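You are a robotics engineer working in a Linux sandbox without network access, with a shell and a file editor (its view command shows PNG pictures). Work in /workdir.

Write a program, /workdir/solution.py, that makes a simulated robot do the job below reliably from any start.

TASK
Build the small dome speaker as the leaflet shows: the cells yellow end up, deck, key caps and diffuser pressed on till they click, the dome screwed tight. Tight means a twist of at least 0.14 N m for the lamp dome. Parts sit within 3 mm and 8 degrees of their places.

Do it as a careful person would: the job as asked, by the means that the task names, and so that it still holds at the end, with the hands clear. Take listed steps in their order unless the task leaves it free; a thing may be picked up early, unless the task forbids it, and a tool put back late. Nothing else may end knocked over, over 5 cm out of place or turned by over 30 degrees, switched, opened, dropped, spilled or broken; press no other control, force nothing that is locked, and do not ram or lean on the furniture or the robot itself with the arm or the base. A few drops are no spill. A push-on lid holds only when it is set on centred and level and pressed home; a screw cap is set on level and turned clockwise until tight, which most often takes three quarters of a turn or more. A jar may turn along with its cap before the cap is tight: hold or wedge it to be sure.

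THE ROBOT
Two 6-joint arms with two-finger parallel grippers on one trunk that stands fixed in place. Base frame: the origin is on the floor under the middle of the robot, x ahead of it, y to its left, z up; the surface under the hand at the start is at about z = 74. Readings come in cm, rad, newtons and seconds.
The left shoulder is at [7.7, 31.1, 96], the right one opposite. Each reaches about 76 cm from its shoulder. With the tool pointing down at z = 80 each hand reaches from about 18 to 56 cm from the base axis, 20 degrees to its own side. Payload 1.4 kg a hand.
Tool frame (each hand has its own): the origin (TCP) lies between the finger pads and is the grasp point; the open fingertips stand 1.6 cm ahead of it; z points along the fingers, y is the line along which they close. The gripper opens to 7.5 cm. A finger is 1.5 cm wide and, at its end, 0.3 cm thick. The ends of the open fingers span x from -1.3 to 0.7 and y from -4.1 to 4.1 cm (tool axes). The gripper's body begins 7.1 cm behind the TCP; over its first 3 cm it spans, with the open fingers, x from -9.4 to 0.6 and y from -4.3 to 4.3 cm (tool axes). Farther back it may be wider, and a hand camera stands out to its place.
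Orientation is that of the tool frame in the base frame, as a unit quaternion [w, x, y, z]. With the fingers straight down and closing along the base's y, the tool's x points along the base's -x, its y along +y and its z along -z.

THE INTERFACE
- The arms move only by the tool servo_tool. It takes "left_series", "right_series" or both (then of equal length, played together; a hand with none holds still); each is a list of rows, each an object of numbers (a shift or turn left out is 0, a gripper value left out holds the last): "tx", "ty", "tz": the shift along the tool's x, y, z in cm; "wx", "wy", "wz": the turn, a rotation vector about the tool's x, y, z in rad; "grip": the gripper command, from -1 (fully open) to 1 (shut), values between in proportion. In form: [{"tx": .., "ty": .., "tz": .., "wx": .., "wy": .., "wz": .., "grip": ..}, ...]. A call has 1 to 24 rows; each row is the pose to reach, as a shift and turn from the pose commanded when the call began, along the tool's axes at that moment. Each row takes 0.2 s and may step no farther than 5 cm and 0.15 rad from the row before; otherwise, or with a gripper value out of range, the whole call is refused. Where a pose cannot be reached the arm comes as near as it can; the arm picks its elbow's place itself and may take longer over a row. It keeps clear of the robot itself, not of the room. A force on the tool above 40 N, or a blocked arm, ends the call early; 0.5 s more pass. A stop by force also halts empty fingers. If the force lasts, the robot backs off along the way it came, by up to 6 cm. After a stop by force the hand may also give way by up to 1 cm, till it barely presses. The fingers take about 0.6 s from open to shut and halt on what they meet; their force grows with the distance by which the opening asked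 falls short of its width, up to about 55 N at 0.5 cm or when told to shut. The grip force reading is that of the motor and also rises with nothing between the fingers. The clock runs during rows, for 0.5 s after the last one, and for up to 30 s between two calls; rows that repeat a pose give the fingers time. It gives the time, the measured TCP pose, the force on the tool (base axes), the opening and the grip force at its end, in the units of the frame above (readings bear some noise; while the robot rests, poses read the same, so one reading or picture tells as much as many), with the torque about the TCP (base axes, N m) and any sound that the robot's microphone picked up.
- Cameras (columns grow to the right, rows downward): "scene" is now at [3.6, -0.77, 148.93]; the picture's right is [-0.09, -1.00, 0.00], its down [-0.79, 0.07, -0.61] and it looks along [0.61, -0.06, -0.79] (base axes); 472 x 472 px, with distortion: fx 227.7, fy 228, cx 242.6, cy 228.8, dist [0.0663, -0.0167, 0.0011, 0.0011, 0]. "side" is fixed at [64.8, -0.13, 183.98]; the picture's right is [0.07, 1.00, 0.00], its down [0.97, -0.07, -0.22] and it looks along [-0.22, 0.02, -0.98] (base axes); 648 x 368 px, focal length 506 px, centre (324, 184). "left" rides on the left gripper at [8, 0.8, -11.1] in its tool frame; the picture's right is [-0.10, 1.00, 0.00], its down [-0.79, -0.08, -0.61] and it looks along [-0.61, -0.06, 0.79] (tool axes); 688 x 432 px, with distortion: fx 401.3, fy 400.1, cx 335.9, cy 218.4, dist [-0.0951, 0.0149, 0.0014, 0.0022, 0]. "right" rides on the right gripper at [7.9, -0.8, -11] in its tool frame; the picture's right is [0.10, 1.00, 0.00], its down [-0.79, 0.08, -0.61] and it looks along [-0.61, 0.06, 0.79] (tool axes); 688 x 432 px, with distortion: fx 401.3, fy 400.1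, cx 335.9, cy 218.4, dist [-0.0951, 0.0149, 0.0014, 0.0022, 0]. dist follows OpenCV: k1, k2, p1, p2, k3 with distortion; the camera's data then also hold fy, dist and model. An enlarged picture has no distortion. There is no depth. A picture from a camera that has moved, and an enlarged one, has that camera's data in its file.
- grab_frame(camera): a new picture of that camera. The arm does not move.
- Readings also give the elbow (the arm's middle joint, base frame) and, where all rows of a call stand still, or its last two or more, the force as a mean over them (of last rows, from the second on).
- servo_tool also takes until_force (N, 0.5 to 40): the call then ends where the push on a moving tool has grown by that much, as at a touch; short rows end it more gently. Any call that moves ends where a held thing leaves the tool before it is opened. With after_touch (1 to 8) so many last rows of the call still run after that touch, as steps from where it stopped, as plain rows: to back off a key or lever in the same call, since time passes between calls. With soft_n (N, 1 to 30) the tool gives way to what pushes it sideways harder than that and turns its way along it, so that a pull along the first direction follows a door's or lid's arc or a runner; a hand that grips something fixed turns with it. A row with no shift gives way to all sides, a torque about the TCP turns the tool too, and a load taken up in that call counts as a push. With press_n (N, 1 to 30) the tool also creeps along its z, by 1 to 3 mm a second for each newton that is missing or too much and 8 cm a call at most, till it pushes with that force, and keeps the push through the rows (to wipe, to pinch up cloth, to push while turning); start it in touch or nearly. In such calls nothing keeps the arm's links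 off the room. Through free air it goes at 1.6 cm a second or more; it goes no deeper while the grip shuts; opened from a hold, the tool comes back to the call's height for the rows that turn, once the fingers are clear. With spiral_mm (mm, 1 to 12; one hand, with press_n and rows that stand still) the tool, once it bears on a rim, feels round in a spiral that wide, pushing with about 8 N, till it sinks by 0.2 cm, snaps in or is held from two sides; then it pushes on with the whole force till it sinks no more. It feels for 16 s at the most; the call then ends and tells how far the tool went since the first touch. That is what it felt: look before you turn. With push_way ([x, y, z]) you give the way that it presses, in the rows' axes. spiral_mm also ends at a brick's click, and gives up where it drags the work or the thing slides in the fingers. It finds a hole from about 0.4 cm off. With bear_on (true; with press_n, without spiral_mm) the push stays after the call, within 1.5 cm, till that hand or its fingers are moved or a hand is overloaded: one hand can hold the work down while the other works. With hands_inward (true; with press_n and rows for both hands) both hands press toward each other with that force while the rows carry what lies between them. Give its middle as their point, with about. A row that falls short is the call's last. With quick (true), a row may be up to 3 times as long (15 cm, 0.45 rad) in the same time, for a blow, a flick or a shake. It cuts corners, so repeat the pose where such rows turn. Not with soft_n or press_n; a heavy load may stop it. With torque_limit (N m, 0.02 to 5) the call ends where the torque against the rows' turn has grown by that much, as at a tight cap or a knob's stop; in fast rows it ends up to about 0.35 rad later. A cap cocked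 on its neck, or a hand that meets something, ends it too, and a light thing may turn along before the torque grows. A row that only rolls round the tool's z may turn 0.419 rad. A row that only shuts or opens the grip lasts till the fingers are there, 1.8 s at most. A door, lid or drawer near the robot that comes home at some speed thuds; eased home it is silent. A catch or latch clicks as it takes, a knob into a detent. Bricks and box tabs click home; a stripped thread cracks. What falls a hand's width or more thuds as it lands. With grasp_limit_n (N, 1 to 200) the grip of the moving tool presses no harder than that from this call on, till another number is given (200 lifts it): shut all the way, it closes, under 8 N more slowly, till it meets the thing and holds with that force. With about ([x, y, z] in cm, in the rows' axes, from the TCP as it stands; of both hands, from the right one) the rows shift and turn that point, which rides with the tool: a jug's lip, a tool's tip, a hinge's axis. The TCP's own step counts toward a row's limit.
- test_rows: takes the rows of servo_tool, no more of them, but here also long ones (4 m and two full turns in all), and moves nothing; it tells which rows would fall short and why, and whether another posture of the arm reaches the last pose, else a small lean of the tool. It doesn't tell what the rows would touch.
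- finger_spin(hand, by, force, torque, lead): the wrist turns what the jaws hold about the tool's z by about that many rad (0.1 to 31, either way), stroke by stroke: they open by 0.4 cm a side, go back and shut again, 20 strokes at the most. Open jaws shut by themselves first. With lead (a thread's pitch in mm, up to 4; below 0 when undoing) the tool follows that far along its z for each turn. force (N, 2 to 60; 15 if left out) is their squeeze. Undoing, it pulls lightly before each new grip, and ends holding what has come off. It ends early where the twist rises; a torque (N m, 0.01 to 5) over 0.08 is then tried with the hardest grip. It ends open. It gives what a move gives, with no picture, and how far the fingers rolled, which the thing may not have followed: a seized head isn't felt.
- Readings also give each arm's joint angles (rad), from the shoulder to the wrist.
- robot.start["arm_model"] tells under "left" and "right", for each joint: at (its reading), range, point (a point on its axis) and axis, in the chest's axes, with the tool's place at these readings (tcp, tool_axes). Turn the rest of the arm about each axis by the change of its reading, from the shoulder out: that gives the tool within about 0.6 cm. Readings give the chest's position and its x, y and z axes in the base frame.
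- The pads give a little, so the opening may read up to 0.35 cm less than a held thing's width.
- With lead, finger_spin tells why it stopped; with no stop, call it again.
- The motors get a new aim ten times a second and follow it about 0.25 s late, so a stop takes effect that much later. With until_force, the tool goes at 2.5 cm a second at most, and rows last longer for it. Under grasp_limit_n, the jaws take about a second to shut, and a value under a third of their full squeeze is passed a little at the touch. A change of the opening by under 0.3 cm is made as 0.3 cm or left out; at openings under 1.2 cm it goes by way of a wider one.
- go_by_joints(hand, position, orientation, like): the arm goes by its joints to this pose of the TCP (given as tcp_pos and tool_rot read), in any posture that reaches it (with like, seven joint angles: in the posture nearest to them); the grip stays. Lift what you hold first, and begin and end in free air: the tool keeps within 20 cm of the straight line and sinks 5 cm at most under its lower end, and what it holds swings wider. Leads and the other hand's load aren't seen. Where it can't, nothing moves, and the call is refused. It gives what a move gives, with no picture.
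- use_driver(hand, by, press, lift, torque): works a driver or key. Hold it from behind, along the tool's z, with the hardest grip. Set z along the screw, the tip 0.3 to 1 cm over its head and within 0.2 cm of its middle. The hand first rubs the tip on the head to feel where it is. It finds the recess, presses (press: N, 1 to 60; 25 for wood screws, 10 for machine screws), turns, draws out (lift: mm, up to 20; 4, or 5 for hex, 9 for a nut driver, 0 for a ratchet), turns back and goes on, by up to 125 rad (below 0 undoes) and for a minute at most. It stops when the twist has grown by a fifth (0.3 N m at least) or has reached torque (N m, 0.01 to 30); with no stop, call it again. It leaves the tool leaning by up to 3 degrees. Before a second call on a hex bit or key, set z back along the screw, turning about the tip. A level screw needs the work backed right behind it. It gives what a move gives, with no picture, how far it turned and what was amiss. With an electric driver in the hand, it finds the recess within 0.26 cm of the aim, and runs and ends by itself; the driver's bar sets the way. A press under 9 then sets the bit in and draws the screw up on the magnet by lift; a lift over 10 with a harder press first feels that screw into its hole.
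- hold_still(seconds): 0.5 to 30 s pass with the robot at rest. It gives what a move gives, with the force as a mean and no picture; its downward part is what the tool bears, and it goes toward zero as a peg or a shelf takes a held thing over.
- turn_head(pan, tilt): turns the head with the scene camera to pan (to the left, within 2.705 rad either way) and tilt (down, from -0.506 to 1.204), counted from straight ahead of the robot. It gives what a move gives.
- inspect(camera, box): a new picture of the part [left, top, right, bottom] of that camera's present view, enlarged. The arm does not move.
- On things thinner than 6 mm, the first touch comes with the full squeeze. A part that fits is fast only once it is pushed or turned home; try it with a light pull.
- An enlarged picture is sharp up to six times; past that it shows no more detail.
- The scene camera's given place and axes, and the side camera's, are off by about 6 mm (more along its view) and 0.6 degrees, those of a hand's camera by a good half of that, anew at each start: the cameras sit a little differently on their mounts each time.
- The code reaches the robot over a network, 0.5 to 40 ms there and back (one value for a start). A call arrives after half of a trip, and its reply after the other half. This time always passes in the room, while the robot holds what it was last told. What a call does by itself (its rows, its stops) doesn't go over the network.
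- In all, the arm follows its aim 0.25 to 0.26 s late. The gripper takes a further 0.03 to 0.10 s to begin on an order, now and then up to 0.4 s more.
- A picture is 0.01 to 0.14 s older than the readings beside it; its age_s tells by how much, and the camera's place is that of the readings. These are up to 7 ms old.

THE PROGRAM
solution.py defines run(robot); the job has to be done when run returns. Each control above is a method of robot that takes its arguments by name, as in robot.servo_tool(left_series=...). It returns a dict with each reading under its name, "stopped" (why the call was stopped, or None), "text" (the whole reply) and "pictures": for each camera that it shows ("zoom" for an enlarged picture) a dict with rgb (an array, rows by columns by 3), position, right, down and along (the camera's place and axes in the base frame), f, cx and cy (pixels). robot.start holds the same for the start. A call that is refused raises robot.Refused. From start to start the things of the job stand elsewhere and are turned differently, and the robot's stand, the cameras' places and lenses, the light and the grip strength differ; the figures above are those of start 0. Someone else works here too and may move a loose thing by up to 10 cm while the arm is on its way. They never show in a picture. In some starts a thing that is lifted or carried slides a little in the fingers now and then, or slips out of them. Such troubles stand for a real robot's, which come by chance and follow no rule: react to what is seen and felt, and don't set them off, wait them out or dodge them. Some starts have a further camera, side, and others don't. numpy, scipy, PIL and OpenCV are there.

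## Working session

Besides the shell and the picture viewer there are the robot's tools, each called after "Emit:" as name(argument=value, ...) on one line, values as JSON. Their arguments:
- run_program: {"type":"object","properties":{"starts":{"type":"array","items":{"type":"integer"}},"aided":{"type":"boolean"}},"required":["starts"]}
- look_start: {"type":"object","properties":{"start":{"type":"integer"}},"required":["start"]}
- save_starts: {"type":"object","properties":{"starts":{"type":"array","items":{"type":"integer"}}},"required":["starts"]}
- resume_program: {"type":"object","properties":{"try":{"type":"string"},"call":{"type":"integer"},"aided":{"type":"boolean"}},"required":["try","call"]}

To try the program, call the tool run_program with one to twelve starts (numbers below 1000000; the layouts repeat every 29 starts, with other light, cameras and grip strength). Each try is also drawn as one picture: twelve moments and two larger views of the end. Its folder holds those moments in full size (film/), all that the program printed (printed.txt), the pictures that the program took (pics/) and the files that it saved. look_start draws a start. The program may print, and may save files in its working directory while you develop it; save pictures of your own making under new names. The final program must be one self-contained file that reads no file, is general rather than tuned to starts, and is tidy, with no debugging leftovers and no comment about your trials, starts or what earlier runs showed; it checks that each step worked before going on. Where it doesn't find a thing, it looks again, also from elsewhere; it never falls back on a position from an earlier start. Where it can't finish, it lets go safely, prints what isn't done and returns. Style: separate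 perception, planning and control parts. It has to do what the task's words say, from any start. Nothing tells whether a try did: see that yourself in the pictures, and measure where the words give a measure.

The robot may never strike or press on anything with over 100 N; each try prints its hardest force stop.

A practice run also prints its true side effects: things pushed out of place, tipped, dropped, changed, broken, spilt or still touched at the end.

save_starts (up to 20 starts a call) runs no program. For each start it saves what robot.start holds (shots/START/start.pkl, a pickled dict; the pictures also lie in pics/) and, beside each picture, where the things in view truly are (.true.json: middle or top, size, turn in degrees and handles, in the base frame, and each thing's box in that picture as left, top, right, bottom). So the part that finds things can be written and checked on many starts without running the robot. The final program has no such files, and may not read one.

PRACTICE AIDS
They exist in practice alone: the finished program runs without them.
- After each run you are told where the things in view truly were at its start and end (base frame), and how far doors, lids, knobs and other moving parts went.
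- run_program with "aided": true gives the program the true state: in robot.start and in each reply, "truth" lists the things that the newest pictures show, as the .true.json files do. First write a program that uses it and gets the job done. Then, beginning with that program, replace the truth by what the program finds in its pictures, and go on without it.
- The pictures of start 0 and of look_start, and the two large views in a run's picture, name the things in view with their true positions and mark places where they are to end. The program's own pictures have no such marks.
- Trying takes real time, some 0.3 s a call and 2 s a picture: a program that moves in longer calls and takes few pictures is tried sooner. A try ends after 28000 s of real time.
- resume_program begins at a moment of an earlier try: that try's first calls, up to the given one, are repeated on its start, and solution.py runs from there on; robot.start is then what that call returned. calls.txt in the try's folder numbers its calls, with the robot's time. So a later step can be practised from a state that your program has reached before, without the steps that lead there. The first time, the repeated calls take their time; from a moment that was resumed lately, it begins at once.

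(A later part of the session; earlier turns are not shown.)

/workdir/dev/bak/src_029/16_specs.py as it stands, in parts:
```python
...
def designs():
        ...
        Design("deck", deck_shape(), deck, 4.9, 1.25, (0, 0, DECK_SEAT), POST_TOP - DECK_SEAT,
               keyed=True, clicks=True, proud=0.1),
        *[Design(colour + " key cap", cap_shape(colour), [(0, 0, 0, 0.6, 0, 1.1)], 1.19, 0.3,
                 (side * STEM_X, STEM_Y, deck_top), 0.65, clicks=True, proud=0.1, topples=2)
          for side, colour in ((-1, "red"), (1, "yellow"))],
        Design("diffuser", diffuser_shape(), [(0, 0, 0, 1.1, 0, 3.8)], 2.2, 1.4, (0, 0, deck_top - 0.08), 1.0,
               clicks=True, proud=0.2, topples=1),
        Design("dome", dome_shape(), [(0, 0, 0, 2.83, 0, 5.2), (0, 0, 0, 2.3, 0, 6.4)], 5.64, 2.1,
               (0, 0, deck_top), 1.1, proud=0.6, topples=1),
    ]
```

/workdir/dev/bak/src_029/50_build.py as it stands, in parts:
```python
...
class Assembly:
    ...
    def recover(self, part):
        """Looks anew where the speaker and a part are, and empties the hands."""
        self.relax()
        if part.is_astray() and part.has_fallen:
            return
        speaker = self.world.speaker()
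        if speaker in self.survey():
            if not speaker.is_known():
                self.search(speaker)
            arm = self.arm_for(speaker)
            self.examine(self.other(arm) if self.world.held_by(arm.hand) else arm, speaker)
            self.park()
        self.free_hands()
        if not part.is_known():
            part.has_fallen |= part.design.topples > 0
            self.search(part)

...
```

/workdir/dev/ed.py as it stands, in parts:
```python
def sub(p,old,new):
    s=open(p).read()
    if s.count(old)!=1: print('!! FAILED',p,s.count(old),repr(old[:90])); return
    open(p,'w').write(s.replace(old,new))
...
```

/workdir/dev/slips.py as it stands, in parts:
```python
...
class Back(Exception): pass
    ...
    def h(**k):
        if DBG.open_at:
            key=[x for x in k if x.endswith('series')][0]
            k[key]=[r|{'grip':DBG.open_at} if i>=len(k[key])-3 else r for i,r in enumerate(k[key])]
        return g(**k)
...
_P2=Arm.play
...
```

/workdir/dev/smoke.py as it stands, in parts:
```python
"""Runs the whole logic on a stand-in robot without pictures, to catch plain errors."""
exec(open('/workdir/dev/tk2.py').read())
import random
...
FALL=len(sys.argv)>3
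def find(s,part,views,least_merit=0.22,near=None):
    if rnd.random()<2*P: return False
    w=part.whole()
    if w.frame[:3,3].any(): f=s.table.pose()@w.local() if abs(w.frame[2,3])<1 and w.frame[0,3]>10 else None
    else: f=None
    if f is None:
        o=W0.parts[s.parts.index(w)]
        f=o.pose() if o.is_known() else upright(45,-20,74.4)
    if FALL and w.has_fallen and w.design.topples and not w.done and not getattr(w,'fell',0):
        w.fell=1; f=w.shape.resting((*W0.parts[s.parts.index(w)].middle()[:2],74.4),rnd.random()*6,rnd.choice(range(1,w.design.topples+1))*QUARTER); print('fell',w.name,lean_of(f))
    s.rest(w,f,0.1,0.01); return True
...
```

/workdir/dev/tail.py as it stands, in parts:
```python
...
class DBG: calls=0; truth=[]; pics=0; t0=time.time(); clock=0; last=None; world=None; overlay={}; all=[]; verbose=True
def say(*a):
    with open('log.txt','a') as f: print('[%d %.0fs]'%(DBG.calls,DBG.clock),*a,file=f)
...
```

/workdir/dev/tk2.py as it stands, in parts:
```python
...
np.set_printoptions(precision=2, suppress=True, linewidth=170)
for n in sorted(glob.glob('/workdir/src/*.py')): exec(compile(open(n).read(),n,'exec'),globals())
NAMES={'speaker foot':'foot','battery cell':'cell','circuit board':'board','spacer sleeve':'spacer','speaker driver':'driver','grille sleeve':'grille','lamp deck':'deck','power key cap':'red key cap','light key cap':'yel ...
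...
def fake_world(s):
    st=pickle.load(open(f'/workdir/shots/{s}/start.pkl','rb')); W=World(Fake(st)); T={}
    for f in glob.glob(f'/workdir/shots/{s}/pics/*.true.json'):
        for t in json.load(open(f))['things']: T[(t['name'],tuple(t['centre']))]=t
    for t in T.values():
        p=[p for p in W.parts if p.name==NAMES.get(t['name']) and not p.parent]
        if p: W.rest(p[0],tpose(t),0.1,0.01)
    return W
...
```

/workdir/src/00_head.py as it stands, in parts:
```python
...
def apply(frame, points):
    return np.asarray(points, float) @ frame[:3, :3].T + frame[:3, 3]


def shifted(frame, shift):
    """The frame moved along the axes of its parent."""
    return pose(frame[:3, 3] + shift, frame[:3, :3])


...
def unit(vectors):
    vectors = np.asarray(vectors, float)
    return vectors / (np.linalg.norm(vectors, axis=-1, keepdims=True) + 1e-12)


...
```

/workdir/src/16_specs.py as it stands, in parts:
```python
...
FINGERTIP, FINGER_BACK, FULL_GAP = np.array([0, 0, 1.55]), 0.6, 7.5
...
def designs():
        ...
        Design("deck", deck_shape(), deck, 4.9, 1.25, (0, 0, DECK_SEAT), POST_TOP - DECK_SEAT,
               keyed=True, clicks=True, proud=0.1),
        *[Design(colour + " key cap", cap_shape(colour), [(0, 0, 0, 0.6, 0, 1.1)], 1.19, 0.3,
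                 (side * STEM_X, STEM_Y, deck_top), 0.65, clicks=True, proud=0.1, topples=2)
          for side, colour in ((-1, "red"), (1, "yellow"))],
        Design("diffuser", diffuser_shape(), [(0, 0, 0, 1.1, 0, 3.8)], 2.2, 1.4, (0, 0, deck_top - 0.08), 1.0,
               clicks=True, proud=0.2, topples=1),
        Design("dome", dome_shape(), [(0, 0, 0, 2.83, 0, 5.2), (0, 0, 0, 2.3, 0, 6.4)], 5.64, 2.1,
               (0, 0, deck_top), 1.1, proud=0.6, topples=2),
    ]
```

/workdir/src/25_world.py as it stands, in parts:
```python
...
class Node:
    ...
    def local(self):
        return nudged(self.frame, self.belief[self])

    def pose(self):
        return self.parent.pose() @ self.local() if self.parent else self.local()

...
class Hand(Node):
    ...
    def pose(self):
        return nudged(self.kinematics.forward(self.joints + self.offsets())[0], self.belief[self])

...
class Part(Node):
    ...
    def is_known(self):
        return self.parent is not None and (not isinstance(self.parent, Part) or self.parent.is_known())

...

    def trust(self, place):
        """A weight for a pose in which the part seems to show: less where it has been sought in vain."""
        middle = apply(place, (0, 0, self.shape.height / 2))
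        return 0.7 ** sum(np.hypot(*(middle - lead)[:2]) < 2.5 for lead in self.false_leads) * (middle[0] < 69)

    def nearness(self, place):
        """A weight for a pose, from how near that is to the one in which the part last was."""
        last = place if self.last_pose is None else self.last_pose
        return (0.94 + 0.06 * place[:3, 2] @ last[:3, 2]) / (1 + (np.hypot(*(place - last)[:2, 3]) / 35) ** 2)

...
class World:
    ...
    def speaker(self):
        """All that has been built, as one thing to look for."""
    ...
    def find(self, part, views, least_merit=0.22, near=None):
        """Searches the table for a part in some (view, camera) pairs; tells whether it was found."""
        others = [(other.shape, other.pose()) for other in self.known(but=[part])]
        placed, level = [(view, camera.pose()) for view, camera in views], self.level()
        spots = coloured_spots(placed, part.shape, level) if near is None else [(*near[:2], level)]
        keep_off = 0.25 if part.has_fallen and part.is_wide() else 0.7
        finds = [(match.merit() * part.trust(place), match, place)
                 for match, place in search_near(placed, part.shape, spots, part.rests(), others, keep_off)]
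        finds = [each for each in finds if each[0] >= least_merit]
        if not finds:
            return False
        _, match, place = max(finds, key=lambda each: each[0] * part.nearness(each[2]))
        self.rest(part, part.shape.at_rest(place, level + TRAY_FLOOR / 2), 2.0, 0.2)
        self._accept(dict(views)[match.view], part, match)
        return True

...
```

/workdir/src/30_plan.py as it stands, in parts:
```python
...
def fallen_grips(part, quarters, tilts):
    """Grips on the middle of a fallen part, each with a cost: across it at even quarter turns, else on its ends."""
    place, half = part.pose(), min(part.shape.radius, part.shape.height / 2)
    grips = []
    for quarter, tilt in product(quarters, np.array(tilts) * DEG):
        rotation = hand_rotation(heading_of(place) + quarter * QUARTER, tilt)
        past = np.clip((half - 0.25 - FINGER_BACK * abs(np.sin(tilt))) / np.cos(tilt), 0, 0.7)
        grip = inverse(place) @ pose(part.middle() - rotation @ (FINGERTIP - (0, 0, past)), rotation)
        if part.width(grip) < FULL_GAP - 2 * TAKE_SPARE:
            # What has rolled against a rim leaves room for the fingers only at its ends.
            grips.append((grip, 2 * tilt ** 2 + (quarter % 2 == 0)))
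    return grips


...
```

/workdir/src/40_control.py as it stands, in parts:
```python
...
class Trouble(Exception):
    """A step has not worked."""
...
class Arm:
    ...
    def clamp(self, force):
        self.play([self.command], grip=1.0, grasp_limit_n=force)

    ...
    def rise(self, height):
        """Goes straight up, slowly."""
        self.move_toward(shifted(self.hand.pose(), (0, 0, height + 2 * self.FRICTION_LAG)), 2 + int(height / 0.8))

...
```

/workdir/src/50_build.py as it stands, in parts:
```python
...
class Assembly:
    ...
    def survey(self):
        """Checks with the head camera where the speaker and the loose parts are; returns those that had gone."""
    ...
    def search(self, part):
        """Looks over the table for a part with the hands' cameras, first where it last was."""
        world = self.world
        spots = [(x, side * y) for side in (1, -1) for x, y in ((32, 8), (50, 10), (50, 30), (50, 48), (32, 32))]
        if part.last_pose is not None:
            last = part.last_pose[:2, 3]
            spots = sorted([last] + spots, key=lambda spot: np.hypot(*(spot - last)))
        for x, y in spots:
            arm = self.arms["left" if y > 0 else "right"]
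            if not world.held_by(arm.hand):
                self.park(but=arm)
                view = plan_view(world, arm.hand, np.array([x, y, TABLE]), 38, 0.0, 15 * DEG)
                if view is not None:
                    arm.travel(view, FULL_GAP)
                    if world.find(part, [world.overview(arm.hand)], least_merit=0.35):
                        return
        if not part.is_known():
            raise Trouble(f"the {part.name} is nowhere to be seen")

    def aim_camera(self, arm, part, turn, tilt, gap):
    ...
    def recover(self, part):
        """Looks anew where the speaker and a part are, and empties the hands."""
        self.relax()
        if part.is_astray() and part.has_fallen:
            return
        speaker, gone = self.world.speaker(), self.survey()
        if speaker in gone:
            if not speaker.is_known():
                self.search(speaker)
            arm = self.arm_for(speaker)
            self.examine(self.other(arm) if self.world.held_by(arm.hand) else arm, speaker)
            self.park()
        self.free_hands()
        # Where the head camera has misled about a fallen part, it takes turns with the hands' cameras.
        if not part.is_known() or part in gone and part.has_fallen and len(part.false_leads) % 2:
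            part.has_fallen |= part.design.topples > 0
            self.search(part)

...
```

```bash
cat /tmp/d0.txt /tmp/d1.txt | cut -c1-170; pgrep -af diff2 | cut -c1-100
```

```text
026_start38 27s OK  true: ['#2 0.45 l1', '#3 0.45 l92'] false: ['0.54 d54 l88', '0.47 d40 l1', '0.43 d52 l89', '0.41 d43 l96']
026_start40 28s OK  true: ['#0 0.48 l1', '#2 0.44 l90'] false: ['0.47 d55 l91', '0.40 d54 l84', '0.38 d57 l96', '0.38 d56 l87']
026_start45 32s OK  true: ['#0 0.53 l1', '#2 0.46 l95'] false: ['0.46 d47 l84', '0.43 d46 l91', '0.41 d46 l96', '0.41 d46 l1']
026_start46 29s OK  true: ['#0 0.46 l2', '#3 0.42 l91'] false: ['0.45 d32 l85', '0.44 d33 l80', '0.38 d29 l86', '0.37 d57 l97']
026_start47 28s OK  true: ['#0 0.55 l1', '#1 0.44 l93'] false: ['0.40 d38 l1', '0.39 d27 l86', '0.39 d41 l93', '0.38 d24 l89']
026_start48 27s OK  true: ['#0 0.49 l1', '#4 0.40 l97'] false: ['0.45 d42 l1', '0.45 d52 l86', '0.44 d63 l93', '0.37 d55 l92']
026_start58 31s BAD true: ['#6 0.37 l1', '#12 0.31 l89'] false: ['0.49 d55 l86', '0.42 d1 l96', '0.40 d46 l95', '0.40 d24 l85']
026_start59 24s OK  true: ['#0 0.51 l1', '#1 0.43 l88'] false: ['0.40 d54 l87', '0.37 d55 l89', '0.37 d54 l87', '0.35 d24 l88']
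026_start60 28s OK  true: ['#0 0.57 l1', '#1 0.50 l97'] false: ['0.43 d59 l88', '0.39 d62 l93', '0.39 d57 l90', '0.39 d52 l90']
026_start61 27s OK  true: ['#1 0.44 l1', '#7 0.33 l86'] false: ['0.44 d58 l91', '0.40 d54 l83', '0.40 d24 l87', '0.38 d57 l96']
026_start63 22s OK  true: ['#0 0.48 l1', '#2 0.45 l94'] false: ['0.48 d58 l89', '0.44 d54 l89', '0.43 d50 l88', '0.39 d46 l1']
026_start64 26s OK  true: ['#0 0.52 l1', '#2 0.45 l92'] false: ['0.48 d59 l90', '0.37 d42 l93', '0.35 d44 l1', '0.33 d41 l1']
027_start107 28s OK  true: ['#4 0.40 l1', '#6 0.40 l96'] false: ['0.45 d48 l86', '0.44 d47 l92', '0.43 d59 l93', '0.42 d44 l89']
027_start140 26s OK  true: ['#0 0.49 l1', '#2 0.42 l87'] false: ['0.46 d50 l91', '0.40 d59 l85', '0.39 d54 l86', '0.37 d56 l96']
027_start173 24s OK  true: ['#0 0.59 l1', '#1 0.53 l95'] false: ['0.40 d56 l1', '0.39 d33 l86', '0.38 d42 l0', '0.38 d56 l94']
027_start20 25s OK  true: ['#1 0.47 l1', '#3 0.44 l98'] false: ['0.51 d48 l86', '0.44 d58 l92', '0.39 d59 l97', '0.39 d44 l88']
027_start21 30s OK  true: ['#0 0.58 l1', '#2 0.47 l90'] false: ['0.47 d40 l89', '0.42 d41 l96', '0.37 d53 l87', '0.36 d54 l89']
027_start22 25s OK  true: ['#3 0.41 l1', '#6 0.33 l90'] false: ['0.49 d50 l90', '0.44 d48 l89', '0.41 d24 l85', '0.36 d55 l97']
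027_start23 29s OK  true: ['#0 0.49 l1', '#3 0.43 l88'] false: ['0.47 d50 l1', '0.46 d50 l98', '0.42 d35 l90', '0.39 d50 l93']
027_start24 29s OK  true: ['#3 0.41 l1'] false: ['0.53 d53 l88', '0.49 d50 l91', '0.42 d53 l90', '0.39 d59 l85']
027_start25 29s OK  true: ['#0 0.43 l1', '#5 0.36 l87'] false: ['0.40 d54 l84', '0.40 d56 l84', '0.38 d58 l96', '0.37 d24 l86']
027_start26 28s OK  true: ['#3 0.47 l1', '#6 0.41 l93'] false: ['0.52 d41 l92', '0.51 d42 l90', '0.49 d40 l1', '0.46 d46 l87']
027_start27 27s OK  true: ['#1 0.43 l2', '#4 0.39 l93'] false: ['0.47 d44 l88', '0.43 d56 l94', '0.39 d57 l97', '0.38 d52 l87']
```

```bash
cd /workdir; pkill -f dev/diff2.py; cat > /tmp/e4.py <<'E'
exec(open('dev/ed.py').read())
B='src/50_build.py'; W='src/25_world.py'
sub('src/16_specs.py','1.1, proud=0.6, topples=2)','1.1, proud=0.6, topples=1)')
sub(B,'''        if not part.is_known():
            raise Trouble(f"the {part.name} is nowhere to be seen")
''','''        raise Trouble(f"the {part.name} is nowhere to be seen")
''')
sub(B,'''        speaker, gone = self.world.speaker(), self.survey()
        if speaker in gone:
''','''        speaker = self.world.speaker()
        if speaker in self.survey():
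''')
sub(B,'''        # Where the head camera has misled about a fallen part, it takes turns with the hands' cameras.
        if not part.is_known() or part in gone and part.has_fallen and len(part.false_leads) % 2:
''','''        if not part.is_known():
''')
sub(W,'/ 35) ** 2)','/ 16) ** 2)')
sub(W,'''    def trust(self, place):
        """A weight for a pose in which the part seems to show: less where it has been sought in vain."""
        middle = apply(place, (0, 0, self.shape.height / 2))
        return 0.7 ** sum(np.hypot(*(middle - lead)[:2]) < 2.5 for lead in self.false_leads) * (middle[0] < 69)
''','''    def trust(self, place, near=None):
        """A weight for a pose in which the part seems to show: less where it has been sought in vain."""
        middle = apply(place, (0, 0, self.shape.height / 2))
        is_possible = middle[0] < 69 and (near is None or np.hypot(*(middle - near)[:2]) < 4.5)
        return is_possible * 0.7 ** sum(np.hypot(*(middle - lead)[:2]) < 2.5 for lead in self.false_leads)
''')
sub(W,'part.trust(place), match','part.trust(place, near), match')
sub('src/30_plan.py','''    place, half = part.pose(), min(part.shape.radius, part.shape.height / 2)
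    grips = []
''','''    place, grips = part.pose(), []
    half = min(part.shape.radius, part.shape.height / 2, apply(part.local(), (0, 0, part.shape.height / 2))[2])
''')
E
python3 /tmp/e4.py; awk 'length>120' src/*.py; diff -r dev/bak/src_029 src | grep -c '^[<>]'
sed -e 's/^ATTEMPTS=.*/ATTEMPTS=8/' -e '/^DROP=/d' dev/slips.py > dev/lift.py
cat >> dev/lift.py <<'E'
DROP={'foot':0,'cell':0.5,'board':0.5,'spacer':0.5,'driver':0.5,'grille':0.7,'deck':0.7,'red key cap':0.5,'yellow key cap':0.5,'diffuser':1,'dome':0.8}
_INS=Assembly.insert
def _insert2(s,arm,part,planned):
    if not getattr(part,'slipped',0):
        part.slipped=1; h=arm.hand; up=DBG.rnd.choice([0,0,1.5,3]); side=DBG.rnd.choice([0,0,2.0])
        if up: arm.rise(up)
        way=unit((planned-h.pose())[:3,3]*(1,1,0))*side*(up>0)
        DBG.open_at=float(max(1-2*(h.gap+0.9)/FULL_GAP,-1)) or 1e-6
        _P2(arm,[shifted(arm.command,(way+(0,0,1.0))*k/3) for k in (1,2,3)]); DBG.open_at=False
        say('FAULT slip at',h.pose()[:3,3],'up',up,'side',side); arm.clamp(200)
        raise Trouble('stopped on its way')
    _INS(s,arm,part,planned)
Assembly.insert=_insert2
E
./mk.sh; python3 dev/unused.py; (python3 dev/smoke.py 3 0 | tail -2) & (python3 dev/smoke.py 5 0 fall | tail -2); wait; ./mk.sh dev/tail.py dev/lift.py
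```

```text
131
2254 solution.py
def run
def __getitem__
The speaker is built.
561 54s
Stopped because the right hand cannot see the red key cap from nearby. Not done: fit the red key cap, fit the yellow key cap, fit the diffuser, fit the dome, screw the dome tight.
803 91s
2425 solution.py
```

```bash
cd /workdir; (python3 dev/smoke.py 5 0 fall | tail -22 | cut -c1-150 > /tmp/new.txt) & 
mkdir -p /tmp/old/dev; sed "s|/workdir/src/|/workdir/dev/bak/src_029/|" dev/tk2.py > /tmp/old/dev/tk2.py; sed "s|/workdir/dev/tk2.py|/tmp/old/dev/tk2.py|; s/least_merit/least_promise/" dev/smoke.py > /tmp/old/dev/smoke.py; python3 /tmp/old/dev/smoke.py 5 0 fall | tail -16 | cut -c1-150; wait; echo ---- new; cat /tmp/new.txt
```

```text
  T 555 the deck is not where it was
  T 617 the red key cap slipped out of the fingers
fell red key cap 1.5707963267948966
  T 627 the red key cap cannot be seen from nearby
  T 638 the red key cap cannot be seen from nearby
  T 648 the red key cap cannot be seen from nearby
  T 658 the red key cap cannot be seen from nearby
  T 668 the red key cap cannot be seen from nearby
  T 678 the red key cap cannot be seen from nearby
  T 688 the red key cap cannot be seen from nearby
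  T 698 the red key cap cannot be seen from nearby
  T 708 the red key cap cannot be seen from nearby
  T 718 the red key cap cannot be seen from nearby
  T 728 the red key cap cannot be seen from nearby
Stopped because the red key cap cannot be seen from nearby. Not done: fit the red key cap, fit the yellow key cap, fit the diffuser, fit the dome, scr
737 89s
---- new
  T 412 the spacer slipped out of the fingers
  T 420 the spacer is not where it was
  T 493 the driver slipped out of the fingers
  T 525 the grille slipped out of the fingers
  T 534 the grille is not where it was
  T 611 the deck slipped out of the fingers
  T 620 the deck is not where it was
  T 683 the red key cap slipped out of the fingers
fell red key cap 1.5707963267948966
  T 693 the right hand cannot see the red key cap from nearby
  T 704 the left hand cannot see the red key cap from nearby
  T 714 the right hand cannot see the red key cap from nearby
  T 724 the left hand cannot see the red key cap from nearby
  T 734 the right hand cannot see the red key cap from nearby
  T 744 the left hand cannot see the red key cap from nearby
  T 754 the right hand cannot see the red key cap from nearby
  T 764 the left hand cannot see the red key cap from nearby
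  T 774 the right hand cannot see the red key cap from nearby
  T 784 the left hand cannot see the red key cap from nearby
  T 794 the right hand cannot see the red key cap from nearby
Stopped because the right hand cannot see the red key cap from nearby. Not done: fit the red key cap, fit the yellow key cap, fit the diffuser, fit th
803 92s
```

```bash
cd /workdir; python3 -c "
exec(open('dev/tk2.py').read())
W=fake_world(5); print([(p.name,p.is_known(),p.middle()) for p in W.parts if 'cap' in p.name])"; tail -3 solution.py | cut -c1-80
```

```text
[('red key cap', False, array([0.  , 0.  , 0.55])), ('yellow key cap', True, array([ 45.7 , -26.3 ,  74.95]))]
        raise Trouble('stopped on its way')
    _INS(s,arm,part,planned)
Assembly.insert=_insert2
```

Emit:
run_program(starts=[17,20,21,22,23,24,25,26,27,28,6,11], aided=true)

```text
start 17: the program ran to its end; ended at 957 s after 779 calls; force stops 0; side effects: none; picture: runs/031_start17/film.png
truly, at the start (base frame, cm): speaker foot middle [51.6, -12.0, 79.2], turned 125.0 degrees; battery cell middle [49.7, 17.7, 76.1], turned -90.0 degrees; battery cell middle [49.7, 12.2, 76.1], turned -90.0 degrees; circuit board middle [59.0, 18.2, 75.1], turned -65.0 degrees; spacer sleeve middle [49.7, 28.7, 75.2], turned -90.0 degrees; speaker driver middle [59.0, 30.2, 75.4], turned -120.0 degrees; grille sleeve middle [57.1, -43.6, 78.9], turned -95.0 degrees; lamp deck middle [58.7, -29.1, 75.4], turned -60.0 degrees; light diffuser middle [47.7, -45.8, 76.3], turned -95.0 degrees; lamp dome middle [49.5, -36.1, 77.6], turned -95.0 degrees; left speaker tray middle [55.5, 22.7, 74.7], turned -90.0 degrees; right speaker tray middle [54.6, -35.3, 74.7], turned -95.0 degrees
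truly, at the end (base frame, cm): speaker foot middle [32.9, -0.2, 79.2], turned -90.0 degrees; battery cell middle [49.8, 17.6, 76.1], turned -82.0 degrees; battery cell middle [50.6, 11.7, 76.1], turned -80.0 degrees; circuit board middle [59.0, 18.2, 75.1], turned -65.0 degrees; spacer sleeve middle [49.7, 28.7, 75.2], turned -90.0 degrees; speaker driver middle [59.0, 30.2, 75.4], turned -120.0 degrees; grille sleeve middle [57.2, -43.8, 78.9], turned -87.0 degrees; lamp deck middle [58.6, -29.2, 75.4], turned -60.0 degrees; power key cap middle [49.8, -23.8, 74.9], turned -96.0 degrees; light key cap middle [49.4, -28.3, 74.9], turned -102.0 degrees; light diffuser middle [47.7, -45.6, 76.3], turned -82.0 degrees; lamp dome middle [49.4, -39.1, 77.6], turned -91.0 degrees; right speaker tray middle [54.7, -35.3, 74.7], turned -95.0 degrees; left speaker tray middle [55.5, 22.7, 74.7], turned -90.0 degrees

start 20: the program ran to its end; ended at 676 s after 519 calls; force stops 0; side effects: none; picture: runs/031_start20/film.png
truly, at the start (base frame, cm): speaker foot middle [57.6, 1.3, 79.2], turned -98.0 degrees; battery cell middle [44.7, 22.7, 76.1], turned -90.0 degrees; battery cell middle [44.7, 17.2, 76.1], turned -90.0 degrees; circuit board middle [54.0, 23.2, 75.1], turned -65.0 degrees; spacer sleeve middle [44.7, 33.7, 75.2], turned -90.0 degrees; spacer sleeve middle [44.7, 28.2, 75.2], turned -90.0 degrees; speaker driver middle [54.0, 35.2, 75.4], turned -120.0 degrees; grille sleeve middle [55.0, -39.5, 78.9], turned -86.0 degrees; lamp deck middle [54.3, -25.1, 75.4], turned -51.0 degrees; power key cap middle [44.5, -21.2, 74.9], turned -86.0 degrees; light key cap middle [44.8, -25.7, 74.9], turned -86.0 degrees; light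 diffuser middle [46.0, -43.2, 76.3], turned -86.0 degrees; lamp dome middle [46.3, -33.3, 77.6], turned -86.0 degrees; left speaker tray middle [50.5, 27.7, 74.7], turned -90.0 degrees; right speaker tray middle [51.2, -31.8, 74.7], turned -86.0 degrees
truly, at the end (base frame, cm): speaker foot middle [31.6, 0.3, 79.2], turned -90.0 degrees; battery cell middle [44.7, 22.7, 76.1], turned -90.0 degrees; battery cell middle [44.7, 17.2, 76.1], turned -90.0 degrees; circuit board middle [54.6, 22.9, 75.1], turned -65.0 degrees; spacer sleeve middle [44.7, 33.7, 75.2], turned -90.0 degrees; spacer sleeve middle [44.9, 28.0, 75.2], turned -90.0 degrees; speaker driver middle [54.0, 35.2, 75.4], turned -120.0 degrees; grille sleeve middle [54.8, -39.9, 78.9], turned -85.0 degrees; lamp deck middle [54.5, -25.1, 75.4], turned -170.0 degrees; power key cap middle [44.5, -21.2, 74.9], turned -86.0 degrees; light key cap middle [44.9, -25.7, 74.9], turned -87.0 degrees; light diffuser middle [46.2, -43.0, 76.3], turned -83.0 degrees; lamp dome middle [46.3, -33.3, 77.6], turned -86.0 degrees; left speaker tray middle [50.5, 27.7, 74.7], turned -90.0 degrees; right speaker tray middle [51.2, -31.8, 74.7], turned -86.0 degrees

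start 21: the program ran to its end; ended at 1082 s after 862 calls; force stops 0; side effects: none; picture: runs/031_start21/film.png
truly, at the start (base frame, cm): speaker foot middle [57.3, -8.9, 79.2], turned -60.0 degrees; battery cell middle [44.7, 12.7, 76.1], turned -90.0 degrees; battery cell middle [44.7, 7.2, 76.1], turned -90.0 degrees; circuit board middle [54.0, 13.2, 75.1], turned -65.0 degrees; spacer sleeve middle [44.7, 23.7, 75.2], turned -90.0 degrees; spacer sleeve middle [44.7, 18.2, 75.2], turned -90.0 degrees; speaker driver middle [54.0, 25.2, 75.4], turned -120.0 degrees; grille sleeve middle [56.1, -45.6, 78.9], turned -78.0 degrees; lamp deck middle [53.2, -31.4, 75.4], turned -43.0 degrees; power key cap middle [43.0, -29.1, 74.9], turned -78.0 degrees; light diffuser middle [47.7, -50.5, 76.3], turned -78.0 degrees; lamp dome middle [46.6, -40.8, 77.6], turned -78.0 degrees; right speaker tray middle [51.2, -38.5, 74.7], turned -78.0 degrees; left speaker tray middle [50.5, 17.7, 74.7], turned -90.0 degrees
truly, at the end (base frame, cm): speaker foot middle [31.2, -0.7, 79.2], turned -71.0 degrees; battery cell middle [50.9, 7.3, 76.1], turned -89.0 degrees; battery cell middle [44.9, 7.2, 76.1], turned -94.0 degrees; circuit board middle [54.3, 13.0, 75.1], turned -65.0 degrees; spacer sleeve middle [44.9, 23.7, 75.2], turned -101.0 degrees; spacer sleeve middle [44.7, 18.2, 75.2], turned -90.0 degrees; speaker driver middle [54.0, 25.1, 75.4], turned -45.0 degrees; grille sleeve middle [55.9, -45.3, 78.9], turned -90.0 degrees; lamp deck middle [53.2, -31.4, 75.4], turned -43.0 degrees; power key cap middle [43.0, -29.1, 74.9], turned -78.0 degrees; light key cap middle [44.1, -33.3, 74.9], turned -74.0 degrees; light diffuser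 middle [47.9, -50.4, 76.3], turned -63.0 degrees; lamp dome middle [46.6, -40.6, 77.6], turned -70.0 degrees; right speaker tray middle [51.2, -38.5, 74.7], turned -78.0 degrees; left speaker tray middle [50.5, 17.7, 74.7], turned -90.0 degrees

start 22: the program ran to its end; ended at 915 s after 705 calls; force stops 0; side effects: none; picture: runs/031_start22/film.png
truly, at the start (base frame, cm): speaker foot middle [57.9, -1.4, 79.2], turned 132.0 degrees; battery cell middle [44.7, 22.7, 76.1], turned -90.0 degrees; battery cell middle [44.7, 17.2, 76.1], turned -90.0 degrees; circuit board middle [54.0, 23.2, 75.1], turned -65.0 degrees; spacer sleeve middle [44.7, 33.7, 75.2], turned -90.0 degrees; spacer sleeve middle [44.7, 28.2, 75.2], turned -90.0 degrees; speaker driver middle [54.0, 35.2, 75.4], turned -120.0 degrees; grille sleeve middle [51.2, -37.4, 78.9], turned -98.0 degrees; lamp deck middle [53.5, -23.1, 75.4], turned -63.0 degrees; power key cap middle [44.8, -17.3, 74.9], turned -98.0 degrees; light key cap middle [44.1, -21.7, 74.9], turned -98.0 degrees; light diffuser middle [41.6, -39.1, 76.3], turned -98.0 degrees; lamp dome middle [44.0, -29.5, 77.6], turned -98.0 degrees; right speaker tray middle [49.1, -29.0, 74.7], turned -98.0 degrees; left speaker tray middle [50.5, 27.7, 74.7], turned -90.0 degrees
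truly, at the end (base frame, cm): speaker foot middle [32.5, -0.3, 79.2], turned -100.0 degrees; battery cell middle [44.7, 22.7, 76.1], turned -90.0 degrees; battery cell middle [45.6, 16.8, 76.1], turned -93.0 degrees; circuit board middle [54.0, 23.2, 75.1], turned -65.0 degrees; spacer sleeve middle [44.7, 33.7, 75.2], turned -90.0 degrees; spacer sleeve middle [44.7, 28.2, 75.2], turned -90.0 degrees; speaker driver middle [54.1, 35.2, 75.4], turned -134.0 degrees; grille sleeve middle [51.3, -37.2, 78.9], turned -94.0 degrees; lamp deck middle [53.3, -23.1, 75.4], turned -108.0 degrees; light key cap middle [44.1, -21.7, 74.9], turned -98.0 degrees; light diffuser middle [41.7, -39.0, 76.3], turned -106.0 degrees; lamp dome middle [44.0, -29.6, 77.6], turned -101.0 degrees; left speaker tray middle [50.5, 27.7, 74.7], turned -90.0 degrees; right speaker tray middle [49.2, -29.0, 74.7], turned -98.0 degrees

start 23: the program ran to its end; ended at 1049 s after 815 calls; force stops 0; side effects: none; picture: runs/031_start23/film.png
truly, at the start (base frame, cm): speaker foot middle [56.2, 2.4, 79.2], turned 160.0 degrees; battery cell middle [44.7, 22.7, 76.1], turned -90.0 degrees; battery cell middle [44.7, 17.2, 76.1], turned -90.0 degrees; circuit board middle [54.0, 23.2, 75.1], turned -65.0 degrees; spacer sleeve middle [44.7, 33.7, 75.2], turned -90.0 degrees; spacer sleeve middle [44.7, 28.2, 75.2], turned -90.0 degrees; speaker driver middle [54.0, 35.2, 75.4], turned -120.0 degrees; grille sleeve middle [55.3, -40.2, 78.9], turned -81.0 degrees; lamp deck middle [53.4, -25.8, 75.4], turned -46.0 degrees; power key cap middle [43.3, -22.8, 74.9], turned -81.0 degrees; light diffuser middle [46.6, -44.5, 76.3], turned -81.0 degrees; lamp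 dome middle [46.1, -34.7, 77.6], turned -81.0 degrees; right speaker tray middle [50.9, -32.8, 74.7], turned -81.0 degrees; left speaker tray middle [50.5, 27.7, 74.7], turned -90.0 degrees
truly, at the end (base frame, cm): speaker foot middle [31.2, 0.6, 79.2], turned -100.0 degrees; battery cell middle [45.1, 22.3, 76.1], turned 53.0 degrees; battery cell middle [44.9, 17.1, 76.1], turned -98.0 degrees; circuit board middle [54.0, 23.2, 75.1], turned -65.0 degrees; spacer sleeve middle [44.7, 33.7, 75.2], turned -90.0 degrees; spacer sleeve middle [44.7, 28.2, 75.2], turned -90.0 degrees; speaker driver middle [54.0, 35.2, 75.4], turned -120.0 degrees; grille sleeve middle [57.4, -38.4, 79.4], turned -77.0 degrees; lamp deck middle [54.7, -24.4, 75.4], turned -105.0 degrees; power key cap middle [43.3, -22.8, 74.9], turned -81.0 degrees; light key cap middle [44.0, -27.3, 74.9], turned -81.0 degrees; light diffuser middle [48.6, -43.5, 76.3], turned -90.0 degrees; lamp dome middle [47.9, -34.1, 77.6], turned -155.0 degrees; right speaker tray middle [50.9, -32.8, 74.7], turned -81.0 degrees; left speaker tray middle [50.5, 27.7, 74.7], turned -90.0 degrees

start 24: the program ran to its end; ended at 929 s after 700 calls; force stops 0; side effects: none; picture: runs/031_start24/film.png
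truly, at the start (base frame, cm): speaker foot middle [51.1, -4.3, 79.2], turned -94.0 degrees; battery cell middle [44.7, 17.7, 76.1], turned -90.0 degrees; battery cell middle [44.7, 12.2, 76.1], turned -90.0 degrees; circuit board middle [54.0, 18.2, 75.1], turned -65.0 degrees; spacer sleeve middle [44.7, 28.7, 75.2], turned -90.0 degrees; spacer sleeve middle [44.7, 23.2, 75.2], turned -90.0 degrees; speaker driver middle [54.0, 30.2, 75.4], turned -120.0 degrees; grille sleeve middle [55.4, -41.1, 78.9], turned -85.0 degrees; lamp deck middle [54.4, -26.7, 75.4], turned -50.0 degrees; power key cap middle [44.5, -23.0, 74.9], turned -85.0 degrees; light key cap middle [44.9, -27.5, 74.9], turned -85.0 degrees; light diffuser middle [46.5, -44.9, 76.3], turned -85.0 degrees; lamp dome middle [46.6, -35.1, 77.6], turned -85.0 degrees; right speaker tray middle [51.5, -33.4, 74.7], turned -85.0 degrees; left speaker tray middle [50.5, 22.7, 74.7], turned -90.0 degrees
truly, at the end (base frame, cm): speaker foot middle [31.8, -0.5, 79.2], turned -81.0 degrees; battery cell middle [45.1, 17.5, 76.1], turned -88.0 degrees; battery cell middle [44.7, 12.2, 76.1], turned -90.0 degrees; circuit board middle [53.9, 18.2, 75.1], turned 40.0 degrees; spacer sleeve middle [44.8, 28.6, 75.2], turned -90.0 degrees; spacer sleeve middle [44.7, 23.2, 75.2], turned -90.0 degrees; speaker driver middle [54.0, 30.2, 75.4], turned -90.0 degrees; grille sleeve middle [55.2, -41.0, 78.9], turned -88.0 degrees; lamp deck middle [54.2, -26.6, 75.4], turned -80.0 degrees; power key cap middle [44.5, -23.0, 74.9], turned -85.0 degrees; light key cap middle [44.9, -27.5, 74.9], turned -85.0 degrees; light diffuser middle [46.5, -44.7, 76.3], turned -69.0 degrees; lamp dome middle [46.6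, -35.1, 77.6], turned -85.0 degrees; right speaker tray middle [51.5, -33.5, 74.7], turned -85.0 degrees; left speaker tray middle [50.5, 22.7, 74.7], turned -90.0 degrees

start 25: the program ran to its end; ended at 990 s after 778 calls; force stops 0; side effects: none; picture: runs/031_start25/film.png
truly, at the start (base frame, cm): speaker foot middle [63.5, -11.0, 79.2], turned 73.0 degrees; battery cell middle [49.7, 17.7, 76.1], turned -90.0 degrees; battery cell middle [49.7, 12.2, 76.1], turned -90.0 degrees; circuit board middle [59.0, 18.2, 75.1], turned -65.0 degrees; spacer sleeve middle [49.7, 28.7, 75.2], turned -90.0 degrees; spacer sleeve middle [49.7, 23.2, 75.2], turned -90.0 degrees; speaker driver middle [59.0, 30.2, 75.4], turned -120.0 degrees; grille sleeve middle [57.6, -45.5, 78.9], turned -100.0 degrees; lamp deck middle [60.3, -31.3, 75.4], turned -65.0 degrees; light diffuser middle [48.0, -46.9, 76.3], turned -100.0 degrees; lamp dome middle [50.7, -37.5, 77.6], turned -100.0 degrees; left speaker tray middle [55.5, 22.7, 74.7], turned -90.0 degrees; right speaker tray middle [55.8, -37.1, 74.7], turned -100.0 degrees
truly, at the end (base frame, cm): speaker foot middle [32.3, -0.2, 79.2], turned -131.0 degrees; battery cell middle [50.4, 17.2, 76.1], turned -86.0 degrees; battery cell middle [49.7, 12.2, 76.1], turned -90.0 degrees; circuit board middle [59.4, 18.0, 75.1], turned -110.0 degrees; spacer sleeve middle [49.7, 28.7, 75.2], turned -90.0 degrees; spacer sleeve middle [49.8, 23.2, 75.2], turned -106.0 degrees; speaker driver middle [59.0, 30.2, 75.4], turned -120.0 degrees; grille sleeve middle [57.7, -45.4, 78.9], turned -105.0 degrees; lamp deck middle [60.3, -31.2, 75.4], turned -109.0 degrees; power key cap middle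 [51.8, -25.3, 74.9], turned -106.0 degrees; light key cap middle [51.0, -29.7, 74.9], turned -100.0 degrees; light diffuser middle [48.2, -46.9, 76.3], turned -96.0 degrees; lamp dome middle [50.7, -37.6, 77.6], turned -89.0 degrees; right speaker tray middle [55.8, -37.1, 74.7], turned -100.0 degrees; left speaker tray middle [55.5, 22.7, 74.7], turned -90.0 degrees

start 26: the program ran to its end; ended at 1169 s after 962 calls; force stops 0; side effects: none; picture: runs/031_start26/film.png
truly, at the start (base frame, cm): speaker foot middle [57.1, -2.5, 79.2], turned 6.0 degrees; battery cell middle [44.7, 22.7, 76.1], turned -90.0 degrees; battery cell middle [44.7, 17.2, 76.1], turned -90.0 degrees; circuit board middle [54.0, 23.2, 75.1], turned -65.0 degrees; spacer sleeve middle [44.7, 33.7, 75.2], turned -90.0 degrees; spacer sleeve middle [44.7, 28.2, 75.2], turned -90.0 degrees; speaker driver middle [54.0, 35.2, 75.4], turned -120.0 degrees; grille sleeve middle [53.3, -41.1, 78.9], turned -92.0 degrees; lamp deck middle [54.1, -26.6, 75.4], turned -57.0 degrees; power key cap middle [44.8, -21.8, 74.9], turned -92.0 degrees; light key cap middle [44.6, -26.3, 74.9], turned -92.0 degrees; light diffuser middle [44.0, -43.7, 76.3], turned -92.0 degrees; lamp dome middle [45.4, -34.0, 77.6], turned -92.0 degrees; right speaker tray middle [50.4, -33.0, 74.7], turned -92.0 degrees; left speaker tray middle [50.5, 27.7, 74.7], turned -90.0 degrees
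truly, at the end (base frame, cm): speaker foot middle [31.9, -0.3, 79.2], turned -71.0 degrees; battery cell middle [46.1, 22.3, 76.1], turned -93.0 degrees; battery cell middle [44.9, 17.2, 76.1], turned -91.0 degrees; circuit board middle [54.1, 23.1, 75.1], turned -5.0 degrees; spacer sleeve middle [44.7, 33.7, 75.2], turned -90.0 degrees; spacer sleeve middle [44.7, 28.2, 75.2], turned -94.0 degrees; speaker driver middle [53.9, 35.2, 75.4], turned -90.0 degrees; grille sleeve middle [53.5, -40.9, 78.9], turned -90.0 degrees; lamp deck middle [54.2, -26.6, 75.4], turned -57.0 degrees; light key cap middle [44.5, -26.3, 74.9], turned -92.0 degrees; light diffuser middle [44.0, -43.5, 76.3], turned -85.0 degrees; lamp dome middle [45.3, -33.9, 77.6], turned -102.0 degrees; left speaker tray middle [50.5, 27.7, 74.7], turned -90.0 degrees; right speaker tray middle [50.4, -33.0, 74.7], turned -92.0 degrees

start 27: the program ran to its end; ended at 666 s after 528 calls; force stops 0; side effects: none; picture: runs/031_start27/film.png
truly, at the start (base frame, cm): speaker foot middle [57.6, 2.9, 79.2], turned 43.0 degrees; battery cell middle [44.7, 22.7, 76.1], turned -90.0 degrees; battery cell middle [44.7, 17.2, 76.1], turned -90.0 degrees; circuit board middle [54.0, 23.2, 75.1], turned -65.0 degrees; spacer sleeve middle [44.7, 33.7, 75.2], turned -90.0 degrees; spacer sleeve middle [44.7, 28.2, 75.2], turned -90.0 degrees; speaker driver middle [54.0, 35.2, 75.4], turned -120.0 degrees; grille sleeve middle [53.7, -38.8, 78.9], turned -92.0 degrees; lamp deck middle [54.5, -24.4, 75.4], turned -57.0 degrees; power key cap middle [45.2, -19.5, 74.9], turned -92.0 degrees; light key cap middle [45.0, -24.0, 74.9], turned -92.0 degrees; light diffuser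 middle [44.4, -41.5, 76.3], turned -92.0 degrees; lamp dome middle [45.7, -31.7, 77.6], turned -92.0 degrees; right speaker tray middle [50.8, -30.7, 74.7], turned -92.0 degrees; left speaker tray middle [50.5, 27.7, 74.7], turned -90.0 degrees
truly, at the end (base frame, cm): speaker foot middle [32.2, 0.6, 79.2], turned -70.0 degrees; battery cell middle [44.7, 22.7, 76.1], turned -90.0 degrees; battery cell middle [44.7, 17.2, 76.1], turned -90.0 degrees; circuit board middle [55.1, 23.3, 75.1], turned 24.0 degrees; spacer sleeve middle [44.8, 33.6, 75.2], turned -133.0 degrees; spacer sleeve middle [44.7, 28.2, 75.2], turned -90.0 degrees; speaker driver middle [54.0, 35.2, 75.4], turned -120.0 degrees; grille sleeve middle [53.7, -38.9, 78.9], turned -92.0 degrees; lamp deck middle [54.5, -24.4, 75.4], turned -57.0 degrees; light key cap middle [45.2, -24.2, 74.9], turned -99.0 degrees; light diffuser middle [44.8, -41.5, 76.3], turned -96.0 degrees; lamp dome middle [45.7, -31.8, 77.6], turned -92.0 degrees; left speaker tray middle [50.5, 27.7, 74.7], turned -90.0 degrees; right speaker tray middle [50.8, -30.8, 74.7], turned -92.0 degrees

start 28: the program ran to its end; ended at 897 s after 684 calls; force stops 0; side effects: none; picture: runs/031_start28/film.png
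truly, at the start (base frame, cm): speaker foot middle [49.7, -10.7, 79.2], turned -94.0 degrees; battery cell middle [44.7, 12.7, 76.1], turned -90.0 degrees; battery cell middle [44.7, 7.2, 76.1], turned -90.0 degrees; circuit board middle [54.0, 13.2, 75.1], turned -65.0 degrees; spacer sleeve middle [44.7, 23.7, 75.2], turned -90.0 degrees; spacer sleeve middle [44.7, 18.2, 75.2], turned -90.0 degrees; speaker driver middle [54.0, 25.2, 75.4], turned -120.0 degrees; grille sleeve middle [54.9, -50.6, 78.9], turned -83.0 degrees; lamp deck middle [53.4, -36.2, 75.4], turned -48.0 degrees; light key cap middle [44.0, -37.3, 74.9], turned -83.0 degrees; light diffuser middle [46.1, -54.7, 76.3], turned -83.0 degrees; lamp dome middle [45.9, -44.8, 77.6], turned -83.0 degrees; right speaker tray middle [50.7, -43.1, 74.7], turned -83.0 degrees; left speaker tray middle [50.5, 17.7, 74.7], turned -90.0 degrees
truly, at the end (base frame, cm): speaker foot middle [31.2, -0.5, 79.2], turned -81.0 degrees; battery cell middle [44.7, 12.7, 76.1], turned -90.0 degrees; battery cell middle [44.7, 7.2, 76.1], turned -90.0 degrees; circuit board middle [54.0, 13.2, 75.1], turned -65.0 degrees; spacer sleeve middle [45.9, 23.4, 75.2], turned -88.0 degrees; spacer sleeve middle [44.7, 18.2, 75.2], turned -90.0 degrees; speaker driver middle [54.0, 25.2, 75.4], turned -45.0 degrees; grille sleeve middle [54.7, -50.5, 78.9], turned -84.0 degrees; lamp deck middle [50.7, -37.7, 75.4], turned -63.0 degrees; power key cap middle [43.4, -32.7, 74.9], turned -79.0 degrees; light key cap middle [44.0, -37.3, 74.9], turned -83.0 degrees; light diffuser middle [46.1, -54.4, 76.3], turned -42.0 degrees; lamp dome middle [45.8, -44.7, 77.6], turned -86.0 degrees; right speaker tray middle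 [50.7, -43.1, 74.7], turned -83.0 degrees; left speaker tray middle [50.5, 17.7, 74.7], turned -90.0 degrees

start 6: the program ran to its end; ended at 740 s after 615 calls; force stops 0; side effects: none; picture: runs/031_start6/film.png
truly, at the start (base frame, cm): speaker foot middle [54.3, -13.7, 79.2], turned -90.0 degrees; battery cell middle [49.7, 7.7, 76.1], turned -90.0 degrees; battery cell middle [49.7, 2.2, 76.1], turned -90.0 degrees; circuit board middle [59.0, 8.2, 75.1], turned -65.0 degrees; spacer sleeve middle [49.7, 18.7, 75.2], turned -90.0 degrees; spacer sleeve middle [49.7, 13.2, 75.2], turned -90.0 degrees; speaker driver middle [59.0, 20.2, 75.4], turned -120.0 degrees; grille sleeve middle [59.7, -55.2, 78.9], turned -94.0 degrees; lamp deck middle [60.9, -40.7, 75.4], turned -59.0 degrees; power key cap middle [51.8, -35.6, 74.9], turned -94.0 degrees; light key cap middle [51.5, -40.1, 74.9], turned -94.0 degrees; light diffuser middle [50.3, -57.5, 76.3], turned -94.0 degrees; lamp dome middle [51.9, -47.8, 77.6], turned -94.0 degrees; right speaker tray middle [57.0, -47.0, 74.7], turned -94.0 degrees; left speaker tray middle [55.5, 12.7, 74.7], turned -90.0 degrees
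truly, at the end (base frame, cm): speaker foot middle [38.7, -6.8, 79.2], turned -79.0 degrees; battery cell middle [49.7, 7.7, 76.1], turned -90.0 degrees; battery cell middle [49.7, 2.2, 76.1], turned -90.0 degrees; circuit board middle [59.2, 8.3, 75.1], turned -20.0 degrees; spacer sleeve middle [49.8, 18.8, 75.2], turned -97.0 degrees; spacer sleeve middle [49.8, 13.2, 75.2], turned -99.0 degrees; speaker driver middle [59.0, 20.2, 75.4], turned -120.0 degrees; grille sleeve middle [59.8, -55.2, 78.9], turned -94.0 degrees; lamp deck middle [60.9, -40.7, 75.4], turned -59.0 degrees; power key cap middle [51.8, -35.6, 74.9], turned -94.0 degrees; light key cap middle [51.7, -39.9, 74.9], turned -89.0 degrees; light diffuser middle [50.4, -57.2, 76.3], turned -92.0 degrees; lamp dome middle [52.2, -48.0, 77.6], turned -102.0 degrees; right speaker tray middle [57.0, -46.9, 74.7], turned -94.0 degrees

start 11: the program ran to its end; ended at 778 s after 607 calls; force stops 0; side effects: none; picture: runs/031_start11/film.png
truly, at the start (base frame, cm): speaker foot middle [50.9, -11.8, 79.2], turned 117.0 degrees; battery cell middle [49.7, 17.7, 76.1], turned -90.0 degrees; battery cell middle [49.7, 12.2, 76.1], turned -90.0 degrees; circuit board middle [59.0, 18.2, 75.1], turned -65.0 degrees; speaker driver middle [59.0, 30.2, 75.4], turned -120.0 degrees; grille sleeve middle [56.5, -44.6, 78.9], turned -97.0 degrees; lamp deck middle [58.6, -30.2, 75.4], turned -62.0 degrees; light diffuser middle [47.1, -46.5, 76.3], turned -97.0 degrees; lamp dome middle [49.2, -36.9, 77.6], turned -97.0 degrees; right speaker tray middle [54.3, -36.3, 74.7], turned -97.0 degrees; left speaker tray middle [55.5, 22.7, 74.7], turned -90.0 degrees
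truly, at the end (base frame, cm): speaker foot middle [33.0, 0.1, 79.2], turned -90.0 degrees; battery cell middle [49.7, 17.7, 76.1], turned -90.0 degrees; battery cell middle [49.7, 12.2, 76.1], turned -90.0 degrees; circuit board middle [59.0, 18.2, 75.1], turned -65.0 degrees; speaker driver middle [59.0, 30.2, 75.4], turned -120.0 degrees; grille sleeve middle [56.6, -44.5, 78.9], turned -85.0 degrees; lamp deck middle [58.6, -30.2, 75.4], turned -122.0 degrees; power key cap middle [49.8, -24.6, 74.9], turned -97.0 degrees; light key cap middle [49.2, -29.1, 74.9], turned -97.0 degrees; light diffuser middle [47.0, -46.2, 76.3], turned -76.0 degrees; lamp dome middle [49.4, -37.0, 77.6], turned -98.0 degrees; right speaker tray middle [54.4, -36.3, 74.7], turned -97.0 degrees; left speaker tray middle [55.5, 22.7, 74.7], turned -90.0 degrees
```

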